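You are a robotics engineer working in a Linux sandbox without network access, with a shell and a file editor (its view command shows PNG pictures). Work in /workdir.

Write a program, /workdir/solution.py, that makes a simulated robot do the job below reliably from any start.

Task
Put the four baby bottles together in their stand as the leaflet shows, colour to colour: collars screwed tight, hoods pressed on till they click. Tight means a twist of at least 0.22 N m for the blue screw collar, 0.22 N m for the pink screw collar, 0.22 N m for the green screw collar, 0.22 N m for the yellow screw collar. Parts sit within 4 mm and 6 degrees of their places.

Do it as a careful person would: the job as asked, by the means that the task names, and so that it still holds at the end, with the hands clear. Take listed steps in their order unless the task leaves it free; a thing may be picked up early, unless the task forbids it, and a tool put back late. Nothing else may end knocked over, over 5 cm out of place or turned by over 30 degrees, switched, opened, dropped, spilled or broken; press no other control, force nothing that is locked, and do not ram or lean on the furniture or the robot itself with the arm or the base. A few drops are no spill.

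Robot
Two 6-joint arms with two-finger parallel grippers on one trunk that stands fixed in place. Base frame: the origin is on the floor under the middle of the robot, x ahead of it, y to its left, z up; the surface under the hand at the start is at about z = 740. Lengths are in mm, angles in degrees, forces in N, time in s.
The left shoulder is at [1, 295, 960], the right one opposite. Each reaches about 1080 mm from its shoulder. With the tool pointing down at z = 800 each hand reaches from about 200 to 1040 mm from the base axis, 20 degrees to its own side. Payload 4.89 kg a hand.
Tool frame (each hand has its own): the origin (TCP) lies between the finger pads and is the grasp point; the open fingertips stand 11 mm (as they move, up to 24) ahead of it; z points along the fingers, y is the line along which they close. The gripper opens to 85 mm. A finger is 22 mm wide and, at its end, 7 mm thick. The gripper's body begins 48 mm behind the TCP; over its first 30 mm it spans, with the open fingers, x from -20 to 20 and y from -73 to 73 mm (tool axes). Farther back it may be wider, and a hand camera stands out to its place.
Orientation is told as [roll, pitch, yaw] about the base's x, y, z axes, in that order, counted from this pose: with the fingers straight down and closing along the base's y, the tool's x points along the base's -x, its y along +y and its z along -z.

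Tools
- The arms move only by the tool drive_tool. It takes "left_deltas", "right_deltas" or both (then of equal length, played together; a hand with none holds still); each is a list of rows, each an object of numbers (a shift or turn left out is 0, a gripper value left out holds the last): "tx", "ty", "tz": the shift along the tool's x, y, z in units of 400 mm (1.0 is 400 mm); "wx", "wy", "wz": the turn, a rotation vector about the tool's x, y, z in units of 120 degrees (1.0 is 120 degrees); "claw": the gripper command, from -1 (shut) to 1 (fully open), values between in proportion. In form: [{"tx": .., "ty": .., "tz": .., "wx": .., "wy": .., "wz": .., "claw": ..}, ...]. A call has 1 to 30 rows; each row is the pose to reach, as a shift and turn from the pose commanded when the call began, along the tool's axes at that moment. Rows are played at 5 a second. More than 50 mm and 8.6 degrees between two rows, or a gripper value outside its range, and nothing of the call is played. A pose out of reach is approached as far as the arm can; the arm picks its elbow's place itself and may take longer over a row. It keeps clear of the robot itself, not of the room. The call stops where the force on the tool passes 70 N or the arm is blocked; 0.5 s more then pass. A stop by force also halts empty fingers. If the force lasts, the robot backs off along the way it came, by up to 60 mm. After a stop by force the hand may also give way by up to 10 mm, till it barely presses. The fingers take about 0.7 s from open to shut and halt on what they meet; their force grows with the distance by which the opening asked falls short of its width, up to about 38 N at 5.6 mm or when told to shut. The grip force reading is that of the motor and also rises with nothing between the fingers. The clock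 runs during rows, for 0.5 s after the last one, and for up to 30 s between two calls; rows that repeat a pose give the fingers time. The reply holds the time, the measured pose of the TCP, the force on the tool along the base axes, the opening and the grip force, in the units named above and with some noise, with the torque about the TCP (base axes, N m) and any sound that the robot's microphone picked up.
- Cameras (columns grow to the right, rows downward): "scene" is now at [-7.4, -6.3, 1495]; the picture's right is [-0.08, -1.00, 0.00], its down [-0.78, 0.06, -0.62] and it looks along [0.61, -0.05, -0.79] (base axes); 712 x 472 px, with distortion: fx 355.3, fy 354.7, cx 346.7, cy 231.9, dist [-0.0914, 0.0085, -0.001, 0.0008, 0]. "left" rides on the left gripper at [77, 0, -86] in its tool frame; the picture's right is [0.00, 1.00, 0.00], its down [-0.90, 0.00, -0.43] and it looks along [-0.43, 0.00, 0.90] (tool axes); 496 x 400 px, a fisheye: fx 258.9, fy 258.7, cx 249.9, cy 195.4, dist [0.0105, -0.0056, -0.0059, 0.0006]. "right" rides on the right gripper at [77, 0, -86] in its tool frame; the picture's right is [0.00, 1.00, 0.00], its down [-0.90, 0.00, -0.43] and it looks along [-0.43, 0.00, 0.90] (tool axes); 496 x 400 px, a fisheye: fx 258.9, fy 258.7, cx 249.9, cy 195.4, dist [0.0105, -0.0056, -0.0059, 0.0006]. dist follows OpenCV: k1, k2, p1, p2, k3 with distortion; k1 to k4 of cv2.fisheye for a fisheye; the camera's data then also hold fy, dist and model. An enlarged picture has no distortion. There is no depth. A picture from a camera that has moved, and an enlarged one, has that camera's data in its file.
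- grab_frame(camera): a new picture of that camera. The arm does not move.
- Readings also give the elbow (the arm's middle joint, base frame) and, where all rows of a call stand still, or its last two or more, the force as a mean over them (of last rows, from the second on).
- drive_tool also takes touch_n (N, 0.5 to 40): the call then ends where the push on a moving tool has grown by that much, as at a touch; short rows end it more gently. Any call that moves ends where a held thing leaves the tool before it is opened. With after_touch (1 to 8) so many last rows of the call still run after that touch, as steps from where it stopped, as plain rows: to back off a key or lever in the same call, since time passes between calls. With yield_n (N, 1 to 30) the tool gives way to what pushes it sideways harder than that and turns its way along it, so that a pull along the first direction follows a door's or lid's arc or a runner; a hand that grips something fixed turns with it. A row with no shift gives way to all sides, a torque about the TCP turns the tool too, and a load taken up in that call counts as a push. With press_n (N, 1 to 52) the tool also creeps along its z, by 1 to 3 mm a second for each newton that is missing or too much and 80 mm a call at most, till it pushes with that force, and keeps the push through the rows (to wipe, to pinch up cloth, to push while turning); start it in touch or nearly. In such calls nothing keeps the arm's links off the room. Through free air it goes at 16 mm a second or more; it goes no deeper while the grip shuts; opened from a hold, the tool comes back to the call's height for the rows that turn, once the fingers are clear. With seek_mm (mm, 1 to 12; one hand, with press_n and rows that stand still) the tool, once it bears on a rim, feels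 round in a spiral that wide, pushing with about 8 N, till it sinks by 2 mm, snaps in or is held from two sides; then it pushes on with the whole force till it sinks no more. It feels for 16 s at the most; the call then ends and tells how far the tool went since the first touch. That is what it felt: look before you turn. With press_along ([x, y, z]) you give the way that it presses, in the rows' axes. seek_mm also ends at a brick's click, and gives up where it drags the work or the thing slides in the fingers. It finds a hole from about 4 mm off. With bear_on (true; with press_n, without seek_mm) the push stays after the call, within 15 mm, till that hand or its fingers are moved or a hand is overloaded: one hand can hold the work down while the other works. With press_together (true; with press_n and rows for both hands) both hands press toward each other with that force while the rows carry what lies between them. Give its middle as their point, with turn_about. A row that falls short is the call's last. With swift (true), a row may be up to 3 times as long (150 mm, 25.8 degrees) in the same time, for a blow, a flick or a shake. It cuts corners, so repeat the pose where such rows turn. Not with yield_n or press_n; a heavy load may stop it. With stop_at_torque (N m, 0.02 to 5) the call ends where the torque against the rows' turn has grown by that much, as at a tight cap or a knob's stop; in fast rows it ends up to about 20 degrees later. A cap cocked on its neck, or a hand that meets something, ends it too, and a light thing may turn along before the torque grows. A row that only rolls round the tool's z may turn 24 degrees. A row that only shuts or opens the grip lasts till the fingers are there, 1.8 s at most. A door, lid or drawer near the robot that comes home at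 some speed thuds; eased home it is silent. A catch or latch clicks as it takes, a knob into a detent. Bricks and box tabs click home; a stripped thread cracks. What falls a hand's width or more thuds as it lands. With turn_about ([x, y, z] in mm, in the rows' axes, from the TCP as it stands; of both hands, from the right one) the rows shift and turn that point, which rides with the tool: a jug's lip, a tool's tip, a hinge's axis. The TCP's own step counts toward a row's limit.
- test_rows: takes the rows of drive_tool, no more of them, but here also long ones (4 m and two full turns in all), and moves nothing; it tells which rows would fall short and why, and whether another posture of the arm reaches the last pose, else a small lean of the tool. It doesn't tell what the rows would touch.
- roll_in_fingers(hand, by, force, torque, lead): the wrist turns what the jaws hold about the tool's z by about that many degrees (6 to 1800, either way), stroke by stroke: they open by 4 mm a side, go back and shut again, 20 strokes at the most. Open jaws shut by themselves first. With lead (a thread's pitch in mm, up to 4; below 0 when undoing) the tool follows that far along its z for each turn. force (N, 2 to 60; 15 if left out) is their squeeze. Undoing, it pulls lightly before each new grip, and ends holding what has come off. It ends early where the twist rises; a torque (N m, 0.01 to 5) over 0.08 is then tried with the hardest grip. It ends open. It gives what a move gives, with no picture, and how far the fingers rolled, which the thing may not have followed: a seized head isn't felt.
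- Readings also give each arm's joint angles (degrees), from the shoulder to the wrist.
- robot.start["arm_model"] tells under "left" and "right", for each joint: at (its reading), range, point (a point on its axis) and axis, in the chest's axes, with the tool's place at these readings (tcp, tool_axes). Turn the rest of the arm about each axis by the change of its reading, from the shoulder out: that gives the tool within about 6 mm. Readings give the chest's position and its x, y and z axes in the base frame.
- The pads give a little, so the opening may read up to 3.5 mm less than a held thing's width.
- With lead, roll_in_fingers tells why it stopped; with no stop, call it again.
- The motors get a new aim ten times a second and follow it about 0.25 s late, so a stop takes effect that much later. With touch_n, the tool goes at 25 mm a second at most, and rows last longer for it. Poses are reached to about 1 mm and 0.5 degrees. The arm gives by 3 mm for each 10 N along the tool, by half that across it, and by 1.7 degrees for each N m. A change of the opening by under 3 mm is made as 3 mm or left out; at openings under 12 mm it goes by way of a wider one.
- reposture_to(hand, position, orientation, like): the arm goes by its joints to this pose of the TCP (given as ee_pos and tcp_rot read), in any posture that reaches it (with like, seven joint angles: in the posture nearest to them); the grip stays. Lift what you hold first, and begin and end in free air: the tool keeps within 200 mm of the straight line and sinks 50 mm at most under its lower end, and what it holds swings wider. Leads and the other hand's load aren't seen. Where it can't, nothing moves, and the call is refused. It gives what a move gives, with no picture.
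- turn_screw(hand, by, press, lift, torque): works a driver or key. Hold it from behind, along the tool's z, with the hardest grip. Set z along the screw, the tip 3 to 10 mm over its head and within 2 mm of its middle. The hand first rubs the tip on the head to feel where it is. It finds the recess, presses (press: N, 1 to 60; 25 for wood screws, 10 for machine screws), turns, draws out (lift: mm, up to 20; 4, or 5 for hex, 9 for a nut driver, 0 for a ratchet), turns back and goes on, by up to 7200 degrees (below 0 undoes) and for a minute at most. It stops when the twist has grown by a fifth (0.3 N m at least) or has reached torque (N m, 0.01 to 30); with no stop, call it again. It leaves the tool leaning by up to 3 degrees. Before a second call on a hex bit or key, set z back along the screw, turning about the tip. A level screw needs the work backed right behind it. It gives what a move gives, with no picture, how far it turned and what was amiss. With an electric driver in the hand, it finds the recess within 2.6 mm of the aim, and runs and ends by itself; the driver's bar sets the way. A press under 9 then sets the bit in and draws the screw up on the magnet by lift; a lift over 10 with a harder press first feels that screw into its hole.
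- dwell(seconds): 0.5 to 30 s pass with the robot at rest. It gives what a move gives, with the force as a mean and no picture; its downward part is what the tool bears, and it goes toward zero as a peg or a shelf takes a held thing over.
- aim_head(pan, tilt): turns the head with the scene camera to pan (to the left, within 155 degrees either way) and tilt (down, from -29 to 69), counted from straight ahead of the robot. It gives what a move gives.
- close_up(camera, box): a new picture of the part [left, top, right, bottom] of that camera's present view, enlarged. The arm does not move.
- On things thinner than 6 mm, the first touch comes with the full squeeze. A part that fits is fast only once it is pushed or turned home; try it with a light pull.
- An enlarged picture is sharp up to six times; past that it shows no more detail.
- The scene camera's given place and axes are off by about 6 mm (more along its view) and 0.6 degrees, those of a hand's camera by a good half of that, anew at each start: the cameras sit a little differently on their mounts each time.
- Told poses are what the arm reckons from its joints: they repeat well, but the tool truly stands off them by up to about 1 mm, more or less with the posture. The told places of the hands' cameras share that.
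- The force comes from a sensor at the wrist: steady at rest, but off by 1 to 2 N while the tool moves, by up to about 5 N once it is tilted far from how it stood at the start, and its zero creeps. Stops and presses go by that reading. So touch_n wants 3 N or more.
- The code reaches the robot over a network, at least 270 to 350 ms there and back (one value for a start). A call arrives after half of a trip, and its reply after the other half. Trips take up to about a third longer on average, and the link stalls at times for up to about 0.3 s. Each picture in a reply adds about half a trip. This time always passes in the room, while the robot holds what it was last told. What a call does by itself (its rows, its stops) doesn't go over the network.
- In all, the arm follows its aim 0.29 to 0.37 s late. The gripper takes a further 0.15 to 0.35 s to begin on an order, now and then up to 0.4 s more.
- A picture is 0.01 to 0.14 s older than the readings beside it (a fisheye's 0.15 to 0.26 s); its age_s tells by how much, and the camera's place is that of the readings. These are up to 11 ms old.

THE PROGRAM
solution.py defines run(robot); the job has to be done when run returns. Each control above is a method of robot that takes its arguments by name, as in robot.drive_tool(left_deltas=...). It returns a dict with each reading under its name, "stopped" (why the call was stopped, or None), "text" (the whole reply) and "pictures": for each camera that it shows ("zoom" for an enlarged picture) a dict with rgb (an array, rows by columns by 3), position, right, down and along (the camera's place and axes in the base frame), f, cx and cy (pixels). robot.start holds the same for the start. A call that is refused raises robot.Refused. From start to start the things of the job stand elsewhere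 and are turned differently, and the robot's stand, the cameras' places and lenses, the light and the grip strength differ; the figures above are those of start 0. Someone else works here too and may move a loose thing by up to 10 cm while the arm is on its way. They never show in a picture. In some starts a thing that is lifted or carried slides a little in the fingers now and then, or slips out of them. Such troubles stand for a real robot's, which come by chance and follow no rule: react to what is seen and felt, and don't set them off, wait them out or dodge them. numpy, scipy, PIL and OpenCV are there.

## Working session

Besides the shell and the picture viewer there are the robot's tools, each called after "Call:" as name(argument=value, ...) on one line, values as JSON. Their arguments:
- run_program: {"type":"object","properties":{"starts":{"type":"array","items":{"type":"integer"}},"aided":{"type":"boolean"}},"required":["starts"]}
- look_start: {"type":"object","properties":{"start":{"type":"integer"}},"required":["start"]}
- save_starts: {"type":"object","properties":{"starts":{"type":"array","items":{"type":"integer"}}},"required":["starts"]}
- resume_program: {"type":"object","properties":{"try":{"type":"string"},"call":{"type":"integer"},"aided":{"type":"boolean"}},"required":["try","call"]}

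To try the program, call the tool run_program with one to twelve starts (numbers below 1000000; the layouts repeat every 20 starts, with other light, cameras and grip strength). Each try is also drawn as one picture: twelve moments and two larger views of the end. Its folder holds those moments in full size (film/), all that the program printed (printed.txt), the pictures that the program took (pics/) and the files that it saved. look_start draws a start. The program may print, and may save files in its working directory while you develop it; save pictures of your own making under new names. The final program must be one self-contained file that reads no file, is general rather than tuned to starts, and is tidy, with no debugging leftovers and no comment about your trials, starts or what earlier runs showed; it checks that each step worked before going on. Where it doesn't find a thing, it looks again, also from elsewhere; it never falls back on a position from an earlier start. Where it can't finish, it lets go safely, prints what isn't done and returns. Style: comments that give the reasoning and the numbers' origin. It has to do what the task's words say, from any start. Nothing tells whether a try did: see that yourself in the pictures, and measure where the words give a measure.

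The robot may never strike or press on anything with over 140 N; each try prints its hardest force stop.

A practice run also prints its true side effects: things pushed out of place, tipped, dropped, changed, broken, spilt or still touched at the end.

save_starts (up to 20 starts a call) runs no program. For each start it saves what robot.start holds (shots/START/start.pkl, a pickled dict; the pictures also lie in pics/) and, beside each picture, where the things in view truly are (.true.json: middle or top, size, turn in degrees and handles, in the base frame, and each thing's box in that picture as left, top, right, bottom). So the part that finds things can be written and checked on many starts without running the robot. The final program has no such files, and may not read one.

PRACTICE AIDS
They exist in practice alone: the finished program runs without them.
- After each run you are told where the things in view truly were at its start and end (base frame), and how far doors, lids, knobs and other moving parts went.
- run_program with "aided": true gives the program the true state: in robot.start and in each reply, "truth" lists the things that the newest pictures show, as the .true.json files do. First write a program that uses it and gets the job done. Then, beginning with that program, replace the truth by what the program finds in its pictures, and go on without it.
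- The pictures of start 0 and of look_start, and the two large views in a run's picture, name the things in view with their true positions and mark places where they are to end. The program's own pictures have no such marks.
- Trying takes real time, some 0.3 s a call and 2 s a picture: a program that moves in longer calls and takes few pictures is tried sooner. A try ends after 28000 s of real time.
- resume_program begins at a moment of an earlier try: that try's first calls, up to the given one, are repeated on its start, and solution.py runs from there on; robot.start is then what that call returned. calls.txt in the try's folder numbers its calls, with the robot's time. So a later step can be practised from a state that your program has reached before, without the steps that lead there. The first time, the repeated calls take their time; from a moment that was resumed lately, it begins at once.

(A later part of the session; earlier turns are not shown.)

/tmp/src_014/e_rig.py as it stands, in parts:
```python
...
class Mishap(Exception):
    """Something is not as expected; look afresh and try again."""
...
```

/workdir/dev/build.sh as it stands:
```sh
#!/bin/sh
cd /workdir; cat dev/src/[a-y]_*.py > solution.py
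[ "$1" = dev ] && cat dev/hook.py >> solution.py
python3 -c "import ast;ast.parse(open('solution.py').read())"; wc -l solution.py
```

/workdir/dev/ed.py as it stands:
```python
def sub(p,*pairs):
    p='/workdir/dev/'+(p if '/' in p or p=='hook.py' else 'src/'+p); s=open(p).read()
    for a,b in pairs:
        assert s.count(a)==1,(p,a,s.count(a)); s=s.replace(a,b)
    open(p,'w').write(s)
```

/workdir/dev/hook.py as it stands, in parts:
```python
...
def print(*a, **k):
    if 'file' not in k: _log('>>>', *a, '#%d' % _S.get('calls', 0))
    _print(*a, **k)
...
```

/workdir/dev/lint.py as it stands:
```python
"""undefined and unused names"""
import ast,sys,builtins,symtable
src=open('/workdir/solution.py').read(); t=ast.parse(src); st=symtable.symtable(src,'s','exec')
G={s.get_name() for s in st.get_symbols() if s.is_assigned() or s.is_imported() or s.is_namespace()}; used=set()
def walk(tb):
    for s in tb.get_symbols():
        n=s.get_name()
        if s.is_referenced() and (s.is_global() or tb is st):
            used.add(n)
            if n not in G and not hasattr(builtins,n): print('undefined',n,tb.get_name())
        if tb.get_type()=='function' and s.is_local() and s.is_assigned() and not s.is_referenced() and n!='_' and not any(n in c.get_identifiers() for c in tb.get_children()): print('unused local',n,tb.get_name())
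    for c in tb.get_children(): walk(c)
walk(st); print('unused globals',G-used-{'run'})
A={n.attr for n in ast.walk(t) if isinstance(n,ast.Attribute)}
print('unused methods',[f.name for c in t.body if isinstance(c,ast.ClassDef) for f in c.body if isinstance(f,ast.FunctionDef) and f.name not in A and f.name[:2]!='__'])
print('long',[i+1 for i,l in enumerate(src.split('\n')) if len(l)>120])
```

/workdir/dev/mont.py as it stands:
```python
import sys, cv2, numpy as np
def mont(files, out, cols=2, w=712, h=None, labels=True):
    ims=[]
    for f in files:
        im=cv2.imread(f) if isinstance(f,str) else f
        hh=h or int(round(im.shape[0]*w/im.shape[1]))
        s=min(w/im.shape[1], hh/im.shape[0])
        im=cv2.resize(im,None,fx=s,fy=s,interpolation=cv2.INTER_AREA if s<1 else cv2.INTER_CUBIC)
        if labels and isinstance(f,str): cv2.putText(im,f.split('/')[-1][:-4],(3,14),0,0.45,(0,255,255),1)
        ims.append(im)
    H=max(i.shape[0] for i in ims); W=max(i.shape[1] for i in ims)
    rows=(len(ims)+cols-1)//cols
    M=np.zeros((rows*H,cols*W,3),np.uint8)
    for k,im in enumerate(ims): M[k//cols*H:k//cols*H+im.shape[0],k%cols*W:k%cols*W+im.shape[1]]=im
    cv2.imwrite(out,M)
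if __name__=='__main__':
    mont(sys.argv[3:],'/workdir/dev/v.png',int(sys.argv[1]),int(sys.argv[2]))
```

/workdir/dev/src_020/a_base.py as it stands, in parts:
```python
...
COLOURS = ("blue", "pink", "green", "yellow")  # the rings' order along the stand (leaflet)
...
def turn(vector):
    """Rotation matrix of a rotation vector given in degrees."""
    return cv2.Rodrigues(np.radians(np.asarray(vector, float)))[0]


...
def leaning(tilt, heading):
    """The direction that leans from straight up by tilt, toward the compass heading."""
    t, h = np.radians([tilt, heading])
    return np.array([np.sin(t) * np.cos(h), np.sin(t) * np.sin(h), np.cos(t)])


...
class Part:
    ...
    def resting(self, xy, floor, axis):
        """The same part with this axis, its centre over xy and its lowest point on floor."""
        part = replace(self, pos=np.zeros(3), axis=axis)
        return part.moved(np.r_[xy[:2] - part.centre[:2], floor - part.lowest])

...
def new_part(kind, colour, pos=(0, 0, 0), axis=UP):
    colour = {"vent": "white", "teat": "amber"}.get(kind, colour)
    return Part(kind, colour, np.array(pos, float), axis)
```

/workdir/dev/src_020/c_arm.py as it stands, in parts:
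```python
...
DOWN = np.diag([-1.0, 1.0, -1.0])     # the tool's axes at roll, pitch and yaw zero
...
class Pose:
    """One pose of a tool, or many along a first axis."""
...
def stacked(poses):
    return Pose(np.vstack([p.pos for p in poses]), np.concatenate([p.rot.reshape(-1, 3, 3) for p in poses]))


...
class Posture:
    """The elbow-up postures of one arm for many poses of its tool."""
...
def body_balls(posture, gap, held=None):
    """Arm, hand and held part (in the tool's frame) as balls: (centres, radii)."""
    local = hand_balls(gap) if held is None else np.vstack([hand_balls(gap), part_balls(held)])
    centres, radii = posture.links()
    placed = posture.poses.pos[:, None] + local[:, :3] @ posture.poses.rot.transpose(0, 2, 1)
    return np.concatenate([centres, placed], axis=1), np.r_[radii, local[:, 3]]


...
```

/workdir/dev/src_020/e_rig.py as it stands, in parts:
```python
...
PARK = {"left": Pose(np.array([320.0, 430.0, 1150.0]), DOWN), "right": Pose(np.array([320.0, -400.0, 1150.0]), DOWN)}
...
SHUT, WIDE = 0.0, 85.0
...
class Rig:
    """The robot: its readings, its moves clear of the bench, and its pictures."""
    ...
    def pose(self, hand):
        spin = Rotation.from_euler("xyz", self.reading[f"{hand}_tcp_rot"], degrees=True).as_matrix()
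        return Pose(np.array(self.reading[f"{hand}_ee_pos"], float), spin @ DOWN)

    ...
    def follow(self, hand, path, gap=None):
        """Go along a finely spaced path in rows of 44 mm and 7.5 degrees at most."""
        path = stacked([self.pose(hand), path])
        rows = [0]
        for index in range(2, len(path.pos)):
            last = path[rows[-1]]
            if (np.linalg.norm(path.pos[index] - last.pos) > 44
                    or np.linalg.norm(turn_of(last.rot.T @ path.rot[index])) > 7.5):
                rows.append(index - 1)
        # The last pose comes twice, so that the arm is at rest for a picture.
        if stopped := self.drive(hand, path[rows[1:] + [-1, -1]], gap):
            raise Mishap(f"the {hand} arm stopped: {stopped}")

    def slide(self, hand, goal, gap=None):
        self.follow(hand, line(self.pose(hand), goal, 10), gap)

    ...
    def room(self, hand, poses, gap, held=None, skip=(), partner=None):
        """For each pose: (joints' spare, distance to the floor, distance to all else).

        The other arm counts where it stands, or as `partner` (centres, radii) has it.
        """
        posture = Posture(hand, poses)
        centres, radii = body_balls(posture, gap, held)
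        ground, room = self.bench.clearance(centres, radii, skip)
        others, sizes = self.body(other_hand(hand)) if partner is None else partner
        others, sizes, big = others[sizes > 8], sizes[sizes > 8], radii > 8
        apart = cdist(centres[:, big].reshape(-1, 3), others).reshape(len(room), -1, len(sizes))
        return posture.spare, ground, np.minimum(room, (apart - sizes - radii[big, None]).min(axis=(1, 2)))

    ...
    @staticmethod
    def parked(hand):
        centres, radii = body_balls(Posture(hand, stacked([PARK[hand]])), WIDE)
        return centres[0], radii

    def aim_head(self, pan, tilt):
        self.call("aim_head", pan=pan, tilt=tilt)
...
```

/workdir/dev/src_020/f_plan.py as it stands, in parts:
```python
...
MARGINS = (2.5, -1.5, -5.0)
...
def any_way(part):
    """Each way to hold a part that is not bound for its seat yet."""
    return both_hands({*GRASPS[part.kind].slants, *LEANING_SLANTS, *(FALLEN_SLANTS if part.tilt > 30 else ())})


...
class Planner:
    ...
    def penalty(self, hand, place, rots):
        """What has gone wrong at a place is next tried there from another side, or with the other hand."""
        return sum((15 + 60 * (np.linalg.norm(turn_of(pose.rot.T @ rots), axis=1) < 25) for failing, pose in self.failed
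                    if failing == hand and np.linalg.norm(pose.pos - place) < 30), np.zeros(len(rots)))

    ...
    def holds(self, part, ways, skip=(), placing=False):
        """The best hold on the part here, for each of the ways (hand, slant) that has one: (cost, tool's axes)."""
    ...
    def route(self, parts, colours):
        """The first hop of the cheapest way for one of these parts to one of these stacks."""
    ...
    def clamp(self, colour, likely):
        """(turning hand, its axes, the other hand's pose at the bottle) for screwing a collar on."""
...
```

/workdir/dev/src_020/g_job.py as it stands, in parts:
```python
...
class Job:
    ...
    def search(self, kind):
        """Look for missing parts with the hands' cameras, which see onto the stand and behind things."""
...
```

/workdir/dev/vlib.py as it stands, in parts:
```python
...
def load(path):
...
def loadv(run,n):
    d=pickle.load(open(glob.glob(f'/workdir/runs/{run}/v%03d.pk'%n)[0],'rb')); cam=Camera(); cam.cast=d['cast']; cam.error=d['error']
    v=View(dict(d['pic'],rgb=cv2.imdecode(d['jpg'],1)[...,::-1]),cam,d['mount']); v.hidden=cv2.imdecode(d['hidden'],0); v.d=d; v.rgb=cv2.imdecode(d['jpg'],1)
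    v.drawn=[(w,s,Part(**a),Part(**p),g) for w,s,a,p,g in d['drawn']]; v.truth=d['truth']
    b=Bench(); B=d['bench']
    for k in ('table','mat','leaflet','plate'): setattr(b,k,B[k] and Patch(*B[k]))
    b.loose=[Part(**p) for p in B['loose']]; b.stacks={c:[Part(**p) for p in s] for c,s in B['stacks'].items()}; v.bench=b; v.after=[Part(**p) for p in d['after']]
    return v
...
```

```bash
cd /workdir; grep -h SHORT runs/021_*/log.txt | cut -c1-330; echo; awk '$1>=815 && $1<=865' runs/021_start204/log.txt | cut -c1-200; echo; awk '$1>=280 && $1<=380' runs/021_start204/log.txt | grep -v " m " | cut -c1-220; python3 - <<'EOF'
import pickle
d=pickle.load(open('/workdir/shots/4/start.pkl','rb'))
for j in d['arm_model']['left']['joints'] if isinstance(d['arm_model']['left'],dict) and 'joints' in d['arm_model']['left'] else [d['arm_model']['left']]: print(j)
EOF
```

```text
356   SHORT right 3.3 mm 0.6 deg goal [ 320. -400. 1150.] [ 0.  0. -1.] joints [-27.3, -38.0, 0.0, 114.0, 76.3, 89.4, -27.3] spare 10.3 roll -27 #143 ["right joints allow a turn about the tool's z of: [200.0, -140.0]"]
1303   SHORT right 11.8 mm 0.1 deg goal [ 540.4 -108.4  965.3] [ 0.  0. -1.] joints [19.4, 14.4, 0.0, 102.2, 116.6, 89.9, 4.3] spare 56.8 roll 4 #506 ["right joints allow a turn about the tool's z of: [170.0, -180.0]"]
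1354   SHORT left 10.4 mm 0.4 deg goal [540.1 126.5 965.3] [ 0. -0. -1.] joints [17.8, 13.2, 0.0, 103.5, 116.3, 90.2, 2.9] spare 55.2 roll -3 #532 ["left joints allow a turn about the tool's z of: [170.0, -170.0]"]
1398   SHORT left 11.3 mm 0.6 deg goal [540.8 -29.8 965.7] [ 0.  0. -1.] joints [31.3, 25.5, 0.0, 86.4, 111.4, 89.9, -13.9] spare 65.0 roll 14 #557 ["left joints allow a turn about the tool's z of: [160.0, -180.0]"]
1403   SHORT left 3.1 mm 0.4 deg goal [ 320.  430. 1150.] [ 0.  0. -1.] joints [-33.7, -38.0, 0.0, 113.8, 76.0, 89.6, -33.5] spare 10.1 roll 33 #558 ["left joints allow a turn about the tool's z of: [140.0, -200.0]"]
1450   SHORT right 12.6 mm 0.2 deg goal [539.5  47.9 965.2] [-0.  0. -1.] joints [32.7, 26.9, 0.0, 84.6, 111.4, 90.0, -12.5] spare 65.0 roll -12 #583 ["right joints allow a turn about the tool's z of: [180.0, -160.0]"]
829   SHORT right 60.6 mm 5.6 deg goal [330.8 402.  821.3] [-0.  0. -1.] joints [60.8, 51.7, 0.0, 58.7, 110.2, 88.7, 72.0] spare 12.9 roll 79 #377 ['right hand out of reach, approached as far as the arm can: row 2 (row 2: the arm would meet the other arm; short by 41.0 mm and 4.0 degrees)', "right joints allow a turn about the t
831   SHORT right 62.4 mm 5.5 deg goal [329.5 400.1 813.5] [-0.  0. -1.] joints [60.8, 51.7, 0.0, 58.7, 110.2, 88.7, 72.0] spare 18.3 roll 79 #379 ['right hand out of reach, approached as far as the arm can: row 1 (row 1: the arm would meet the other arm; short by 36.0 mm and 3.0 degrees)', "right joints allow a turn about the t
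835   SHORT right 60.0 mm 0.0 deg goal [330.3 345.7 904.9] [-0.  0. -1.] joints [60.8, 51.7, 0.0, 58.7, 110.2, 88.7, 72.0] spare 28.5 roll 72 #381 ['right hand out of reach, approached as far as the arm can: row 1 (row 1: the arm would meet the other arm; short by 15.0 mm and 0.0 degrees)', "right joints allow a turn about the t
859   SHORT right 61.3 mm 7.0 deg goal [330.9 402.  821.2] [-0.  0. -1.] joints [60.7, 51.5, 0.0, 58.9, 110.3, 88.7, -95.4] spare 11.2 roll -101 #392 ['right hand out of reach, approached as far as the arm can: row 9 (row 9: the arm would meet the other arm; short by 19.0 mm and 2.0 degrees)', "right joints allow a turn about th
861   SHORT right 63.3 mm 7.3 deg goal [329.9 400.2 813.4] [-0.  0. -1.] joints [60.7, 51.4, 0.0, 59.0, 110.5, 88.7, -95.4] spare 17.9 roll -101 #394 ['right hand out of reach, approached as far as the arm can: row 1 (row 1: the arm would meet the other arm; short by 36.0 mm and 4.0 degrees)', "right joints allow a turn about th
865   SHORT right 58.8 mm 0.0 deg goal [331.5 345.4 906.4] [-0.  0. -1.] joints [60.7, 51.4, 0.0, 58.9, 110.4, 88.7, -95.4] spare 28.8 roll -95 #396 ['right hand out of reach, approached as far as the arm can: row 1 (row 1: the arm would meet the other arm; short by 14.0 mm and 0.0 degrees)', "right joints allow a turn about the
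892   SHORT right 54.9 mm 0.0 deg goal [332.7 311.  921.7] [-0.  -0.1 -1. ] joints [60.2, 48.4, 0.0, 60.1, 102.4, 92.3, 41.1] spare 27.7 roll 41 #408 ['right hand out of reach, approached as far as the arm can: row 1 (row 1: the arm would meet the other arm; short by 10.0 mm and 0.0 degrees)', "right joints allow a turn about th
915   SHORT right 114.5 mm 16.5 deg goal [331.4 411.  820.7] [-0.  -0.1 -1. ] joints [60.2, 48.6, 0.0, 60.1, 102.3, 91.7, -115.5] spare 2.2 roll -129 #418 ['right hand out of reach, approached as far as the arm can: row 11 (row 11: the arm would meet the other arm; short by 13.0 mm and 2.0 degrees)', "right joints allow a turn a
918   SHORT right 115.2 mm 16.9 deg goal [330.7 408.1 813.2] [-0.  -0.1 -1. ] joints [60.2, 48.5, 0.0, 60.3, 102.6, 91.6, -115.4] spare 4.5 roll -129 #420 ['right hand out of reach, approached as far as the arm can: row 1 (row 1: the arm would meet the other arm; short by 38.0 mm and 6.0 degrees)', "right joints allow a turn abo
921   SHORT right 55.0 mm 0.0 deg goal [330.1 311.2 923.7] [-0.  -0.1 -1. ] joints [60.2, 48.2, 0.0, 60.0, 102.0, 91.6, -115.4] spare 27.6 roll -115 #422 ['right hand out of reach, approached as far as the arm can: row 1 (row 1: the arm would meet the other arm; short by 15.0 mm and 0.0 degrees)', "right joints allow a turn abou

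816 update v111 n=5 {} 
816    m 112 tried pink collar [328.7 402.6 756.9] t13.8 d [-0.4  0.2 -0.6] s0.82 ERR [0.7 1.6 0.9] tt14
816    m 112 gauge pink collar [328.6 402.6 756.1] t13.7 d [-0.  -0.   0.3] s0.81 ERR [0.6 1.6 0.1] tt14
816 route pink collar [328.6 402.6 756.1] t13.7 right slant 15 cost 81 -> pink seat #374 
827   ! 377 drive_tool  ['right hand out of reach, approached as far as the arm can: row 2 (row 2: the arm would meet the other arm; short by 41.0 mm and 4.0 degrees)']
829   SHORT right 60.6 mm 5.6 deg goal [330.8 402.  821.3] [-0.  0. -1.] joints [60.8, 51.7, 0.0, 58.7, 110.2, 88.7, 72.0] spare 12.9 roll 79 #377 ['right hand out of reach, approached as far as the a
829    m 113 tried pink collar [328.1 401.  756.8] t14.3 d [-0.5 -1.6  0.7] s0.83 ERR [0.1 0.  0.8] tt14
829    m 113 gauge pink collar [328.3 401.1 756.4] t14.4 d [0.2 0.1 0.4] s0.83 ERR [0.3 0.1 0.4] tt14
829   ! 379 drive_tool  ['right hand out of reach, approached as far as the arm can: row 1 (row 1: the arm would meet the other arm; short by 36.0 mm and 3.0 degrees)']
831   SHORT right 62.4 mm 5.5 deg goal [329.5 400.1 813.5] [-0.  0. -1.] joints [60.8, 51.7, 0.0, 58.7, 110.2, 88.7, 72.0] spare 18.3 roll 79 #379 ['right hand out of reach, approached as far as the a
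831 >>> 831 s: row 1 steps farther than a row can; nothing moved #379
834   ! 381 drive_tool  ['right hand out of reach, approached as far as the arm can: row 1 (row 1: the arm would meet the other arm; short by 15.0 mm and 0.0 degrees)']
835   SHORT right 60.0 mm 0.0 deg goal [330.3 345.7 904.9] [-0.  0. -1.] joints [60.8, 51.7, 0.0, 58.7, 110.2, 88.7, 72.0] spare 28.5 roll 72 #381 ['right hand out of reach, approached as far as the a
841 update v115 n=5 {} 
841 update v116 n=5 {} 
841 route none 
841 route pink collar [332.2 404.5 750.5] t0.0 left slant 15 cost 50 -> pink seat #386 
847 update v117 n=5 {} 
847    m 118 tried pink collar [328.8 402.6 756.8] t13.8 d [-0.3  0.1 -0.7] s0.82 ERR [0.8 1.6 0.8] tt14
847    m 118 gauge pink collar [328.8 402.6 756.1] t13.7 d [-0.   0.   0.3] s0.81 ERR [0.8 1.6 0.1] tt14
847 route pink collar [328.8 402.6 756.1] t13.7 right slant -15 cost 97 -> pink seat #389 
857   ! 392 drive_tool  ['right hand out of reach, approached as far as the arm can: row 9 (row 9: the arm would meet the other arm; short by 19.0 mm and 2.0 degrees)']
859   SHORT right 61.3 mm 7.0 deg goal [330.9 402.  821.2] [-0.  0. -1.] joints [60.7, 51.5, 0.0, 58.9, 110.3, 88.7, -95.4] spare 11.2 roll -101 #392 ['right hand out of reach, approached as far as th
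859    m 119 tried pink collar [328.  400.9 757.1] t13.4 d [-0.8 -1.7  1. ] s0.81 ERR [-0.  -0.1  1.1] tt14
859    m 119 gauge pink collar [327.7 401.3 756.3] t13.3 d [-0.3  0.4  0.6] s0.78 ERR [-0.3  0.3  0.3] tt14
859   ! 394 drive_tool  ['right hand out of reach, approached as far as the arm can: row 1 (row 1: the arm would meet the other arm; short by 36.0 mm and 4.0 degrees)']
861   SHORT right 63.3 mm 7.3 deg goal [329.9 400.2 813.4] [-0.  0. -1.] joints [60.7, 51.4, 0.0, 59.0, 110.5, 88.7, -95.4] spare 17.9 roll -101 #394 ['right hand out of reach, approached as far as th
861 >>> 861 s: row 1 steps farther than a row can; nothing moved #394
864   ! 396 drive_tool  ['right hand out of reach, approached as far as the arm can: row 1 (row 1: the arm would meet the other arm; short by 14.0 mm and 0.0 degrees)']
865   SHORT right 58.8 mm 0.0 deg goal [331.5 345.4 906.4] [-0.  0. -1.] joints [60.7, 51.4, 0.0, 58.9, 110.4, 88.7, -95.4] spare 28.8 roll -95 #396 ['right hand out of reach, approached as far as the

280 route none 
280 route pink bottle [ 761.7 -375.7  790. ] t0.0 right slant 0 cost 44 -> pink seat #100 
289 update v34 n=17 {'vent': 3, 'vent*': 1} 
289 route pink bottle [ 762.5 -375.4  789.8] t0.1 right slant 0 cost 45 -> pink seat #104 
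301 feel right short 1.1 off [ 0.3 -0.4  1.1] F [0.2, 0.8, 1.0] 
304 grip right gap 48.0 f 25 F [0.3, 1.0, 1.1] 
306   ! 112 drive_tool stopped in row 7 (right hand): the held thing left the tool; the commanded  ['heard: thud']
308 >>> 308 s: the right arm stopped: stopped in row 7 (right hand): the held thing left the tool; the commanded pose is now the measured one #112
326 update v39 n=16 {} 
326 update v40 n=17 {'pink bottle*': 1} 
326 route pink bottle [ 719.1 -210.2  764.2] t90.0 left slant 62 cost 146 -> pink seat #120 
334 update v41 n=17 {'pink bottle*': 1} 
334 route pink bottle [ 719.5 -209.3  764.3] t89.7 left slant 62 cost 147 -> pink seat #123 
354 feel left short -0.3 off [ 0.4 -0.4 -0.1] F [-0.4, -1.6, 0.7] 
357 grip left gap 47.5 f 25 F [-0.5, -1.5, 0.6] 
372 feel left short 0.2 off [0.  0.  0.2] F [1.3, 1.3, 0.6] 
377 >>> 377 s: the vents #139
{'at': [21.56, 15.25, 0.0, 92.43, 107.66, 90.0, 21.58], 'range': [[-170.0, 170.0], [-95.0, 112.0], [0.0, 0.0], [2.0, 164.0], [-66.0, 273.0], [-170.0, 170.0], [-175.0, 175.0]], 'point': [[60.0, 420.0, 0.0], [9.3, 291.7, 0.0], [9.3, 291.7, 0.0], [161.4, 372.4, 410.0], [508.7, 235.1, 291.0], [462.1, 117.0, 291.0], [555.0, 80.3, 190.9]], 'axis': [[0.0, 0.0, -1.0], [0.3675, 0.93, 0.0], [0.0, 0.0, 0.0], [0.3675, 0.93, 0.0], [-0.3675, -0.93, 0.0], [0.93, -0.3675, -0.0004], [0.0004, -0.0002, 1.0]], 'slides': [False, False, False, False, False, False, False], 'tcp': [555.0, 80.3, 48.9], 'tool_axes': [[-1.0, -0.0002, 0.0004], [-0.0002, 1.0, 0.0002], [-0.0004, 0.0002, -1.0]]}
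```

```bash
cd /workdir; export OMP_NUM_THREADS=1; grep -H "out of reach" runs/*/log.txt | sed 's/approached as far as the arm can//' | cut -c6-220 | grep -v SHORT | head -40; cat > /tmp/q.py <<'EOF'
exec(open('/workdir/dev/vlib.py').read())
import re
d=pickle.load(open('/workdir/shots/4/start.pkl','rb'))
def fk(hand,q):
    m=d['arm_model'][hand]; R=np.eye(3); t=np.zeros(3)
    for a,p,ax,qq in zip(m['at'],m['point'],m['axis'],q):
        r=turn(np.array(ax)*(qq-a)); p=np.array(p); t=t+R@(p-r@p); R=R@r
    return Pose(t+R@np.array(m['tcp'])+[0,0,960],R@np.array(m['tool_axes']).T)
oc,orad=Rig.parked('left')
for q in ([60.8, 51.7, 0.0, 58.7, 110.2, 88.7, 72.0],[60.7, 51.5, 0.0, 58.9, 110.3, 88.7, -95.4],[60.2, 48.4, 0.0, 60.1, 102.4, 92.3, 41.1]):
    p=fk('right',q); c,r=body_balls(Posture('right',stacked([p])),59)
    D=cdist(c[0],oc)-r[:,None]-orad; i,j=np.unravel_index(D.argmin(),D.shape); print(p.pos,D.min(),i,c[0,i],r[i],j,oc[j],orad[j], 'big only',D[r>8][:,orad>8].min())
for g in ([330.8,402,821.3],[330,402,760]):
    p=Pose(np.array(g),DOWN); c,r=body_balls(Posture('right',stacked([p])),59)
    D=cdist(c[0],oc)-r[:,None]-orad; i,j=np.unravel_index(D.argmin(),D.shape); print(p.pos,D.min(),i,c[0,i],r[i],j,oc[j],orad[j], 'big only',D[r>8][:,orad>8].min())
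EOF
python3 /tmp/q.py
```

```text
017_start124/log.txt:347   ! 121 drive_tool  ["right hand out of reach, : row 2 (row 2: the arm would meet the robot's body; short by 13.0 mm and 0.0 degre"]
017_start124/log.txt:348   ! 122 drive_tool  ["right hand out of reach, : row 1 (row 1: the arm would meet the robot's body; short by 32.0 mm and 0.0 degre"]
017_start124/log.txt:349   ! 124 drive_tool  ["right hand out of reach, : row 1 (row 1: the arm would meet the robot's body; short by 43.0 mm and 0.0 degre"]
017_start124/log.txt:352   ! 127 drive_tool  ["right hand out of reach, : row 1 (row 1: the arm would meet the robot's body; short by 43.0 mm and 0.0 degre"]
017_start124/log.txt:361   ! 135 drive_tool  ["right hand out of reach, : row 1 (row 1: the arm would meet the robot's body; short by 43.0 mm and 0.0 degre"]
017_start124/log.txt:378   ! 143 drive_tool  ["right hand out of reach, : row 1 (row 1: the arm would meet the robot's body; short by 43.0 mm and 0.0 degre"]
021_start204/log.txt:827   ! 377 drive_tool  ['right hand out of reach, : row 2 (row 2: the arm would meet the other arm; short by 41.0 mm and 4.0 degrees)']
021_start204/log.txt:829   ! 379 drive_tool  ['right hand out of reach, : row 1 (row 1: the arm would meet the other arm; short by 36.0 mm and 3.0 degrees)']
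021_start204/log.txt:834   ! 381 drive_tool  ['right hand out of reach, : row 1 (row 1: the arm would meet the other arm; short by 15.0 mm and 0.0 degrees)']
021_start204/log.txt:857   ! 392 drive_tool  ['right hand out of reach, : row 9 (row 9: the arm would meet the other arm; short by 19.0 mm and 2.0 degrees)']
021_start204/log.txt:859   ! 394 drive_tool  ['right hand out of reach, : row 1 (row 1: the arm would meet the other arm; short by 36.0 mm and 4.0 degrees)']
021_start204/log.txt:864   ! 396 drive_tool  ['right hand out of reach, : row 1 (row 1: the arm would meet the other arm; short by 14.0 mm and 0.0 degrees)']
021_start204/log.txt:883   ! 406 drive_tool  ['right hand out of reach, : row 19 (row 19: the arm would meet the other arm; short by 31.0 mm and 2.0 degree']
021_start204/log.txt:891   ! 408 drive_tool  ['right hand out of reach, : row 1 (row 1: the arm would meet the other arm; short by 10.0 mm and 0.0 degrees)']
021_start204/log.txt:912   ! 418 drive_tool  ['right hand out of reach, : row 11 (row 11: the arm would meet the other arm; short by 13.0 mm and 2.0 degree']
021_start204/log.txt:915   ! 420 drive_tool  ['right hand out of reach, : row 1 (row 1: the arm would meet the other arm; short by 38.0 mm and 6.0 degrees)']
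021_start204/log.txt:920   ! 422 drive_tool  ['right hand out of reach, : row 1 (row 1: the arm would meet the other arm; short by 15.0 mm and 0.0 degrees)']
[328.55 346.54 844.4 ] 8.130352150441631 30 [ 334.15  344.42 1106.33] 42.0 59 [ 328.    384.   1141.99] 3.5 big only 28.35843574601968
[329.75 345.6  845.73] 8.386871319296986 30 [ 335.13  343.07 1107.66] 42.0 59 [ 328.    384.   1141.99] 3.5 big only 27.700368965817887
[331.46 304.16 866.63] 5.834347901666256 30 [ 336.14  333.51 1126.95] 42.0 65 [ 325.    381.   1151.99] 7.0 big only 15.811734881710919
[330.8 402.  821.3] 15.948050067997343 30 [ 330.8  402.  1083.3] 42.0 59 [ 328.    384.   1141.99] 3.5 big only 49.81484754689396
[330 402 760] 44.25602545907941 26 [ 275.35  295.17 1002.  ] 44.0 0 [135.56 304.53 960.  ] 58.0 big only 44.25602545907941
```

```bash
cd /workdir; export OMP_NUM_THREADS=1; cat dev/t22.py | head -40; ls dev/t*.py | wc -l; grep -l "Planner" dev/t*.py
```

```text
"""plans for fallen parts"""
exec(open('/workdir/dev/vlib.py').read())
cv2.setNumThreads(1)
v=loadv('016_start118',60); b=v.bench
class R:
    start=dict(pictures={})
rig=Rig(R,b); P=Planner(rig)
print(b.plate.centre,b.mat.centre,[str(p) for p in b.seated])
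b.loose=[]
rng=np.random.default_rng(0)
for kind in sys.argv[1:]:
    for tilt in SHAPES[kind].rests:
        for k in range(4):
            spot=P.resting_places(new_part(kind,'blue'))[k]; hd=rng.integers(360)
            p=new_part(kind,'blue').resting(spot,747,leaning(tilt,hd)); b.loose=[p]; t=time.time()
            h=P.route([p],['blue'])
            print(kind,tilt,spot[:2].round(),hd,'->',h and (h.hand,h.slant,'tooltilt %.0f'%angle(h.pick[:,2],-UP),'goal tilt %.0f low %.0f'%(h.goal.tilt,h.goal.lowest),h.final,round(h.cost)),P.margin,'%.1fs'%(time.time()-t),flush=True)
27
dev/t22.py
dev/t25.py
```

```bash
cd /workdir; export OMP_NUM_THREADS=1; cat > dev/t27.py <<'EOF'
"""plans for parts near the shoulders"""
exec(open('/workdir/dev/vlib.py').read())
cv2.setNumThreads(1)
v=loadv('021_start204',112); b=v.bench
class R:
    start=dict(pictures={})
rig=Rig(R,b); P=Planner(rig)
print(b.table.centre,b.table.half,b.mat.centre,b.mat.half)
keep=[p for p in b.loose if p.kind=='hood']
p=v.drawn[-1][3]; b.loose=keep+[p]
for P.margin in MARGINS: print({k:round(c) for k,(c,r) in P.holds(p,any_way(p),[p]).items()})
def show(p):
    b.loose=keep+[p]; h=P.route([p],['pink']); return '-' if not h else '%s%+d%s%d%s'%(h.hand[0],h.slant,'F' if h.final else 'd',h.cost,'' if P.margin>0 else '!')
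print(show(p))
for kind in sys.argv[1:]:
  for tilt,hd in ((0,0),(14,180),(14,90)):
    print(kind,tilt,hd)
    for x in (270,300,330,360):
        print(x,[show(new_part(kind,'pink').resting(np.array([x,y]),747 if not tilt else 742,leaning(tilt,hd))) for y in (480,420,360,280,-280,-360,-420,-480)],flush=True)
EOF
timeout 500 python3 dev/t27.py collar; python3 - <<'EOF'
import json,glob,numpy as np
P=[]
for f in glob.glob('/workdir/shots/*/pics/*scene.true.json')+glob.glob('/workdir/shots/*/*scene*.true.json'):
    T=json.load(open(f)); T=T if isinstance(T,list) else T.get('things',T)
    for t in T: P.append((round(np.hypot(t['centre'][0]-60,abs(t['centre'][1])-420)),f.split('/')[3],t['name'],t['centre'],t.get('tilt')))
for p in sorted(P)[:14]: print(p)
EOF
```

```text
[690.  10.] [398. 598.] [510.  10.] [180. 408.]
{('left', -35): 33, ('left', -25): 31, ('left', 25): 26, ('left', 35): 28, ('right', -35): 48, ('right', -25): 42, ('right', -15): 52, ('right', -12): 107, ('right', 12): 106, ('right', 15): 52, ('right', 25): 41, ('right', 35): 47}
{('left', -35): 33, ('left', -25): 31, ('left', 25): 26, ('left', 35): 28, ('right', -35): 48, ('right', -25): 42, ('right', -15): 52, ('right', -12): 107, ('right', 12): 106, ('right', 15): 52, ('right', 25): 41, ('right', 35): 47}
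{('left', -35): 33, ('left', -25): 31, ('left', 25): 26, ('left', 35): 28, ('right', -35): 48, ('right', -25): 42, ('right', -15): 52, ('right', -12): 107, ('right', 12): 106, ('right', 15): 52, ('right', 25): 41, ('right', 35): 47}
r+15F81
collar 0 0
270 ['l+15F55', 'l+15F56', 'l+15F55', 'l+15F51', 'l+0F52', 'r+15F57', 'r+15F58', 'r+15F100']
300 ['l+15F51', 'l+15F52', 'l+15F51', 'r+0F43', 'l+0F41', 'r+15F53', 'r+15F54', 'r+15F58']
330 ['l+15F48', 'l+15F48', 'l+15F48', 'l+0F36', 'r+0F38', 'r+15F49', 'r+15F50', 'r+15F56']
360 ['l+0F36', 'l+0F37', 'l+0F36', 'l+0F33', 'r+0F35', 'r+0F38', 'r+0F39', 'r+15F53']
collar 14 180
270 ['l+35d217', 'l+35d217', 'l+35d216', 'r-15F68', 'l-15F66', 'r+35d218', 'r+35d219', 'r+35d227']
300 ['l+25d209', 'l+25d209', 'r-15F125', 'l+15F59', 'l+15F58', 'l+15F124', 'r+25d211', 'r+25d218']
330 ['l+15F60', 'r+15F80', 'l+15F60', 'l+15F50', 'r+15F51', 'r+15F62', 'l+15F79', 'r+15F118']
360 ['l+15F51', 'l+15F51', 'l+15F50', 'l+15F46', 'r+15F48', 'r+15F52', 'r+15F53', 'r+15F68']
collar 14 90
270 ['l+15F59', 'l+15F70', 'l+15F77', 'r-15F63', 'r+0F46', 'l-15F68', 'r+15F80', 'l+15F95']
300 ['l+15F56', 'l+15F64', 'l+15F68', 'r-15F58', 'r+0F43', 'l+0F54', 'r+15F71', 'r+15F73']
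330 ['l+0F41', 'l+15F59', 'l+15F61', 'l+15F54', 'r+0F40', 'r+0F47', 'l+0F55', 'l-15F71']
360 ['l+0F38', 'l+0F41', 'l+0F43', 'l+0F43', 'r+0F39', 'r+0F43', 'r+0F45', 'r+0F46']
(269, '4', 'pink screw collar', [328.0, 401.0, 756.0], 14)
(279, '16', 'air vent', [324.0, -331.0, 754.0], 29)
(291, '1', 'air vent', [337.0, 332.0, 756.0], 0)
(294, '4', 'air vent', [339.0, -326.0, 756.0], 0)
(296, '10', 'air vent', [356.0, -414.0, 756.0], 0)
(298, '10', 'air vent', [342.0, 323.0, 756.0], 0)
(300, '4', 'air vent', [321.0, 273.0, 753.0], 23)
(309, '3', 'air vent', [340.0, 289.0, 756.0], 0)
(310, '13', 'blue screw collar', [369.0, -390.0, 757.0], 0)
(318, '2', 'air vent', [363.0, 325.0, 756.0], 0)
(319, '10', 'blue screw collar', [320.0, -235.0, 755.0], 13)
(321, '12', 'air vent', [299.0, 205.0, 756.0], 0)
(321, '16', 'air vent', [342.0, 267.0, 756.0], 0)
(326, '16', 'pink screw collar', [384.0, 380.0, 757.0], 0)
```

```bash
cd /workdir; export OMP_NUM_THREADS=1; cat > /tmp/e10.py <<'EOF'
exec(open('/workdir/dev/ed.py').read())
sub('e_rig.py',
("""        others, sizes, big = others[sizes > 8], sizes[sizes > 8], radii > 8
""","""        others, sizes, big = others[sizes > 4], sizes[sizes > 4], radii > 8
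"""),
("""    def parked(hand):
        centres, radii = body_balls(Posture(hand, stacked([PARK[hand]])), WIDE)
        return centres[0], radii
""","""    def parked(hand):
        \"\"\"The balls of a parked arm, with room for the other to come and go beside it.\"\"\"
        centres, radii = body_balls(Posture(hand, stacked([PARK[hand]])), WIDE)
        return centres[0], radii + 25
"""),
("""            raise Mishap(f"the {hand} arm stopped: {stopped}")
""","""            raise Mishap(f"the {hand} arm stopped: {stopped}")
        if np.linalg.norm(self.pose(hand).pos - path.pos[-1]) > 25:  # the robot keeps clear of itself
            raise Mishap(f"the {hand} arm does not get to {path.pos[-1].round()}")
"""))
sub('f_plan.py',
("""        return sum((15 + 60 * (np.linalg""","""        return sum((30 + 60 * (np.linalg"""))
EOF
python3 /tmp/e10.py; timeout 500 python3 dev/t27.py collar vent | tail -n +5
```

```text
l+25d206
collar 0 0
270 ['l+15F55', 'l+15F56', 'l+15F55', 'l+15F51', 'l+0F52', 'r+15F57', 'r+15F58', 'r+15F100']
300 ['l+15F51', 'l+15F52', 'l+15F51', 'r+0F43', 'l+0F41', 'r+15F53', 'r+15F54', 'r+15F58']
330 ['l+15F48', 'l+15F48', 'l+15F48', 'l+0F36', 'r+0F38', 'r+15F49', 'r+15F50', 'r+15F56']
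360 ['l+0F36', 'l+0F37', 'l+0F36', 'l+0F33', 'r+0F35', 'r+0F38', 'r+0F39', 'r+15F53']
collar 14 180
270 ['l+35d217', 'l+35d217', 'l+35d216', 'r-15F138', 'l-15F66', 'r+35d218', 'r+35d219', 'r+35d227']
300 ['l+25d209', 'l+25d209', 'r-15F125', 'l+15F59', 'r+15F60', 'l-15F137', 'r+25d211', 'r+25d218']
330 ['l+15F60', 'l+25d205', 'l+15F60', 'l+15F50', 'r+15F51', 'r+15F62', 'r+25d207', 'r+15F118']
360 ['l+15F51', 'l+15F51', 'l+15F50', 'l+15F46', 'r+15F48', 'r+15F52', 'r+15F53', 'r+15F68']
collar 14 90
270 ['l+15F59', 'l+15F70', 'l+15F77', 'l+15F67', 'r+0F46', 'l-15F68', 'r+15F80', 'l+15F95']
300 ['l+15F56', 'l+15F64', 'l+15F68', 'r-15F58', 'r+0F43', 'l+0F54', 'r+15F71', 'r+15F73']
330 ['l+0F41', 'l+15F59', 'l+15F61', 'l+15F54', 'r+0F40', 'r+0F47', 'r+15F62', 'l-15F71']
360 ['l+0F38', 'l+0F41', 'l+0F43', 'l+0F43', 'r+0F39', 'r+0F43', 'r+0F45', 'r+0F46']
vent 0 0
270 ['l+25d205', 'l+25d206', 'l+25d205', 'r+0F54', 'l+0F49', 'r+25d207', 'r+25d208', 'r+25d213']
300 ['l+12d195', 'l+12d196', 'l+12d195', 'r+0F43', 'l+0F41', 'r+12d197', 'r+12d198', 'r+12d201']
330 ['l+12d191', 'l+12d192', 'l+12d191', 'l+0F36', 'r+0F38', 'r+12d193', 'r+12d194', 'r+12d199']
360 ['l+0F36', 'l+0F37', 'l+0F36', 'l+0F32', 'r+0F34', 'r+0F38', 'r+0F38', 'r+0F103']
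vent 14 180
270 ['l+35d217', 'l+35d217', 'l+35d216', 'l+25d207', 'r+25d209', 'r+35d218', 'r+35d219', 'r+35d227']
300 ['l+25d209', 'l+25d209', 'l+25d207', 'l+25d204', 'r+25d205', 'r+25d209', 'r+25d210', 'r+25d218']
330 ['l+25d205', 'l+25d205', 'l+25d204', 'r+0F83', 'l+0F81', 'r+25d205', 'r+25d206', 'r+25d219']
360 ['l+12d196', 'l+12d197', 'l+12d195', 'r+0F53', 'l+0F49', 'r+12d197', 'r+12d198', 'r+12d206']
vent 14 90
270 ['l+12d202', 'l+25d218', 'l+25d223', 'l+25d213', 'r+0F46', 'r+12d215', 'r+25d226', 'r+25d231']
300 ['l+12d200', 'l+12d207', 'l+12d215', 'r-12d204', 'r+0F43', 'l+0F53', 'r+12d217', 'r+12d218']
330 ['l+0F41', 'l+12d202', 'l+12d205', 'l+12d198', 'r+0F40', 'r+0F46', 'r+12d205', 'l+0F74']
360 ['l+0F38', 'l+0F41', 'l+0F43', 'l+0F43', 'r+0F39', 'r+0F43', 'r+0F45', 'r+0F46']
```

```bash
cd /workdir; export OMP_NUM_THREADS=1; cat > dev/t28.py <<'EOF'
"""clamp plans: old source against new"""
exec(open('/workdir/dev/vlib.py').read())
cv2.setNumThreads(1)
import re
old={'__name__':'__main__'}; exec(compile(''.join(open(f).read() for f in sorted(glob.glob('/workdir/dev/src_020/[a-y]_*.py'))),'old','exec'),old)
class R: start=dict(pictures={})
for f in sorted(glob.glob('/workdir/runs/01[569]*/log.txt')):
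    m=re.search(r' m (\d+) screw',open(f).read()); r=f.split('/')[-2]
    v=loadv(r,int(m[1])); b=v.bench; out=[]
    for c in COLOURS:
        a=Planner(Rig(R,b)).clamp(c,'left'); o=old['Planner'](old['Rig'](R,b)).clamp(c,'left')
        out.append('same' if a and o and a[0]==o[0] and np.allclose(a[2].pos,o[2].pos) else str((a and (a[0],a[2].pos),o and (o[0],o[2].pos))))
    print(r,out,flush=True)
EOF
timeout 550 python3 dev/t28.py
```

```text
015_start100 ['same', 'same', 'same', 'same']
015_start101 ['same', 'same', 'same', 'same']
015_start102 ['same', 'same', 'same', 'same']
015_start103 ['same', 'same', 'same', 'same']
015_start105 ['same', 'same', 'same', 'same']
015_start106 ['same', 'same', 'same', 'same']
015_start108 ['same', 'same', 'same', 'same']
015_start109 ['same', 'same', 'same', 'same']
015_start110 ['same', 'same', 'same', 'same']
015_start111 ['same', 'same', 'same', 'same']
015_start113 ['same', 'same', 'same', 'same']
015_start115 ['same', 'same', 'same', 'same']Traceback (most recent call last):
  File "/workdir/dev/t28.py", line 9, in <module>
    v=loadv(r,int(m[1])); b=v.bench; out=[]
                  ~^^^
TypeError: 'NoneType' object is not subscriptable
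```

```bash
cd /workdir; dev/build.sh; python3 dev/lint.py | tail -3
```

```text
2139 solution.py
unused globals set()
unused methods []
long []
```

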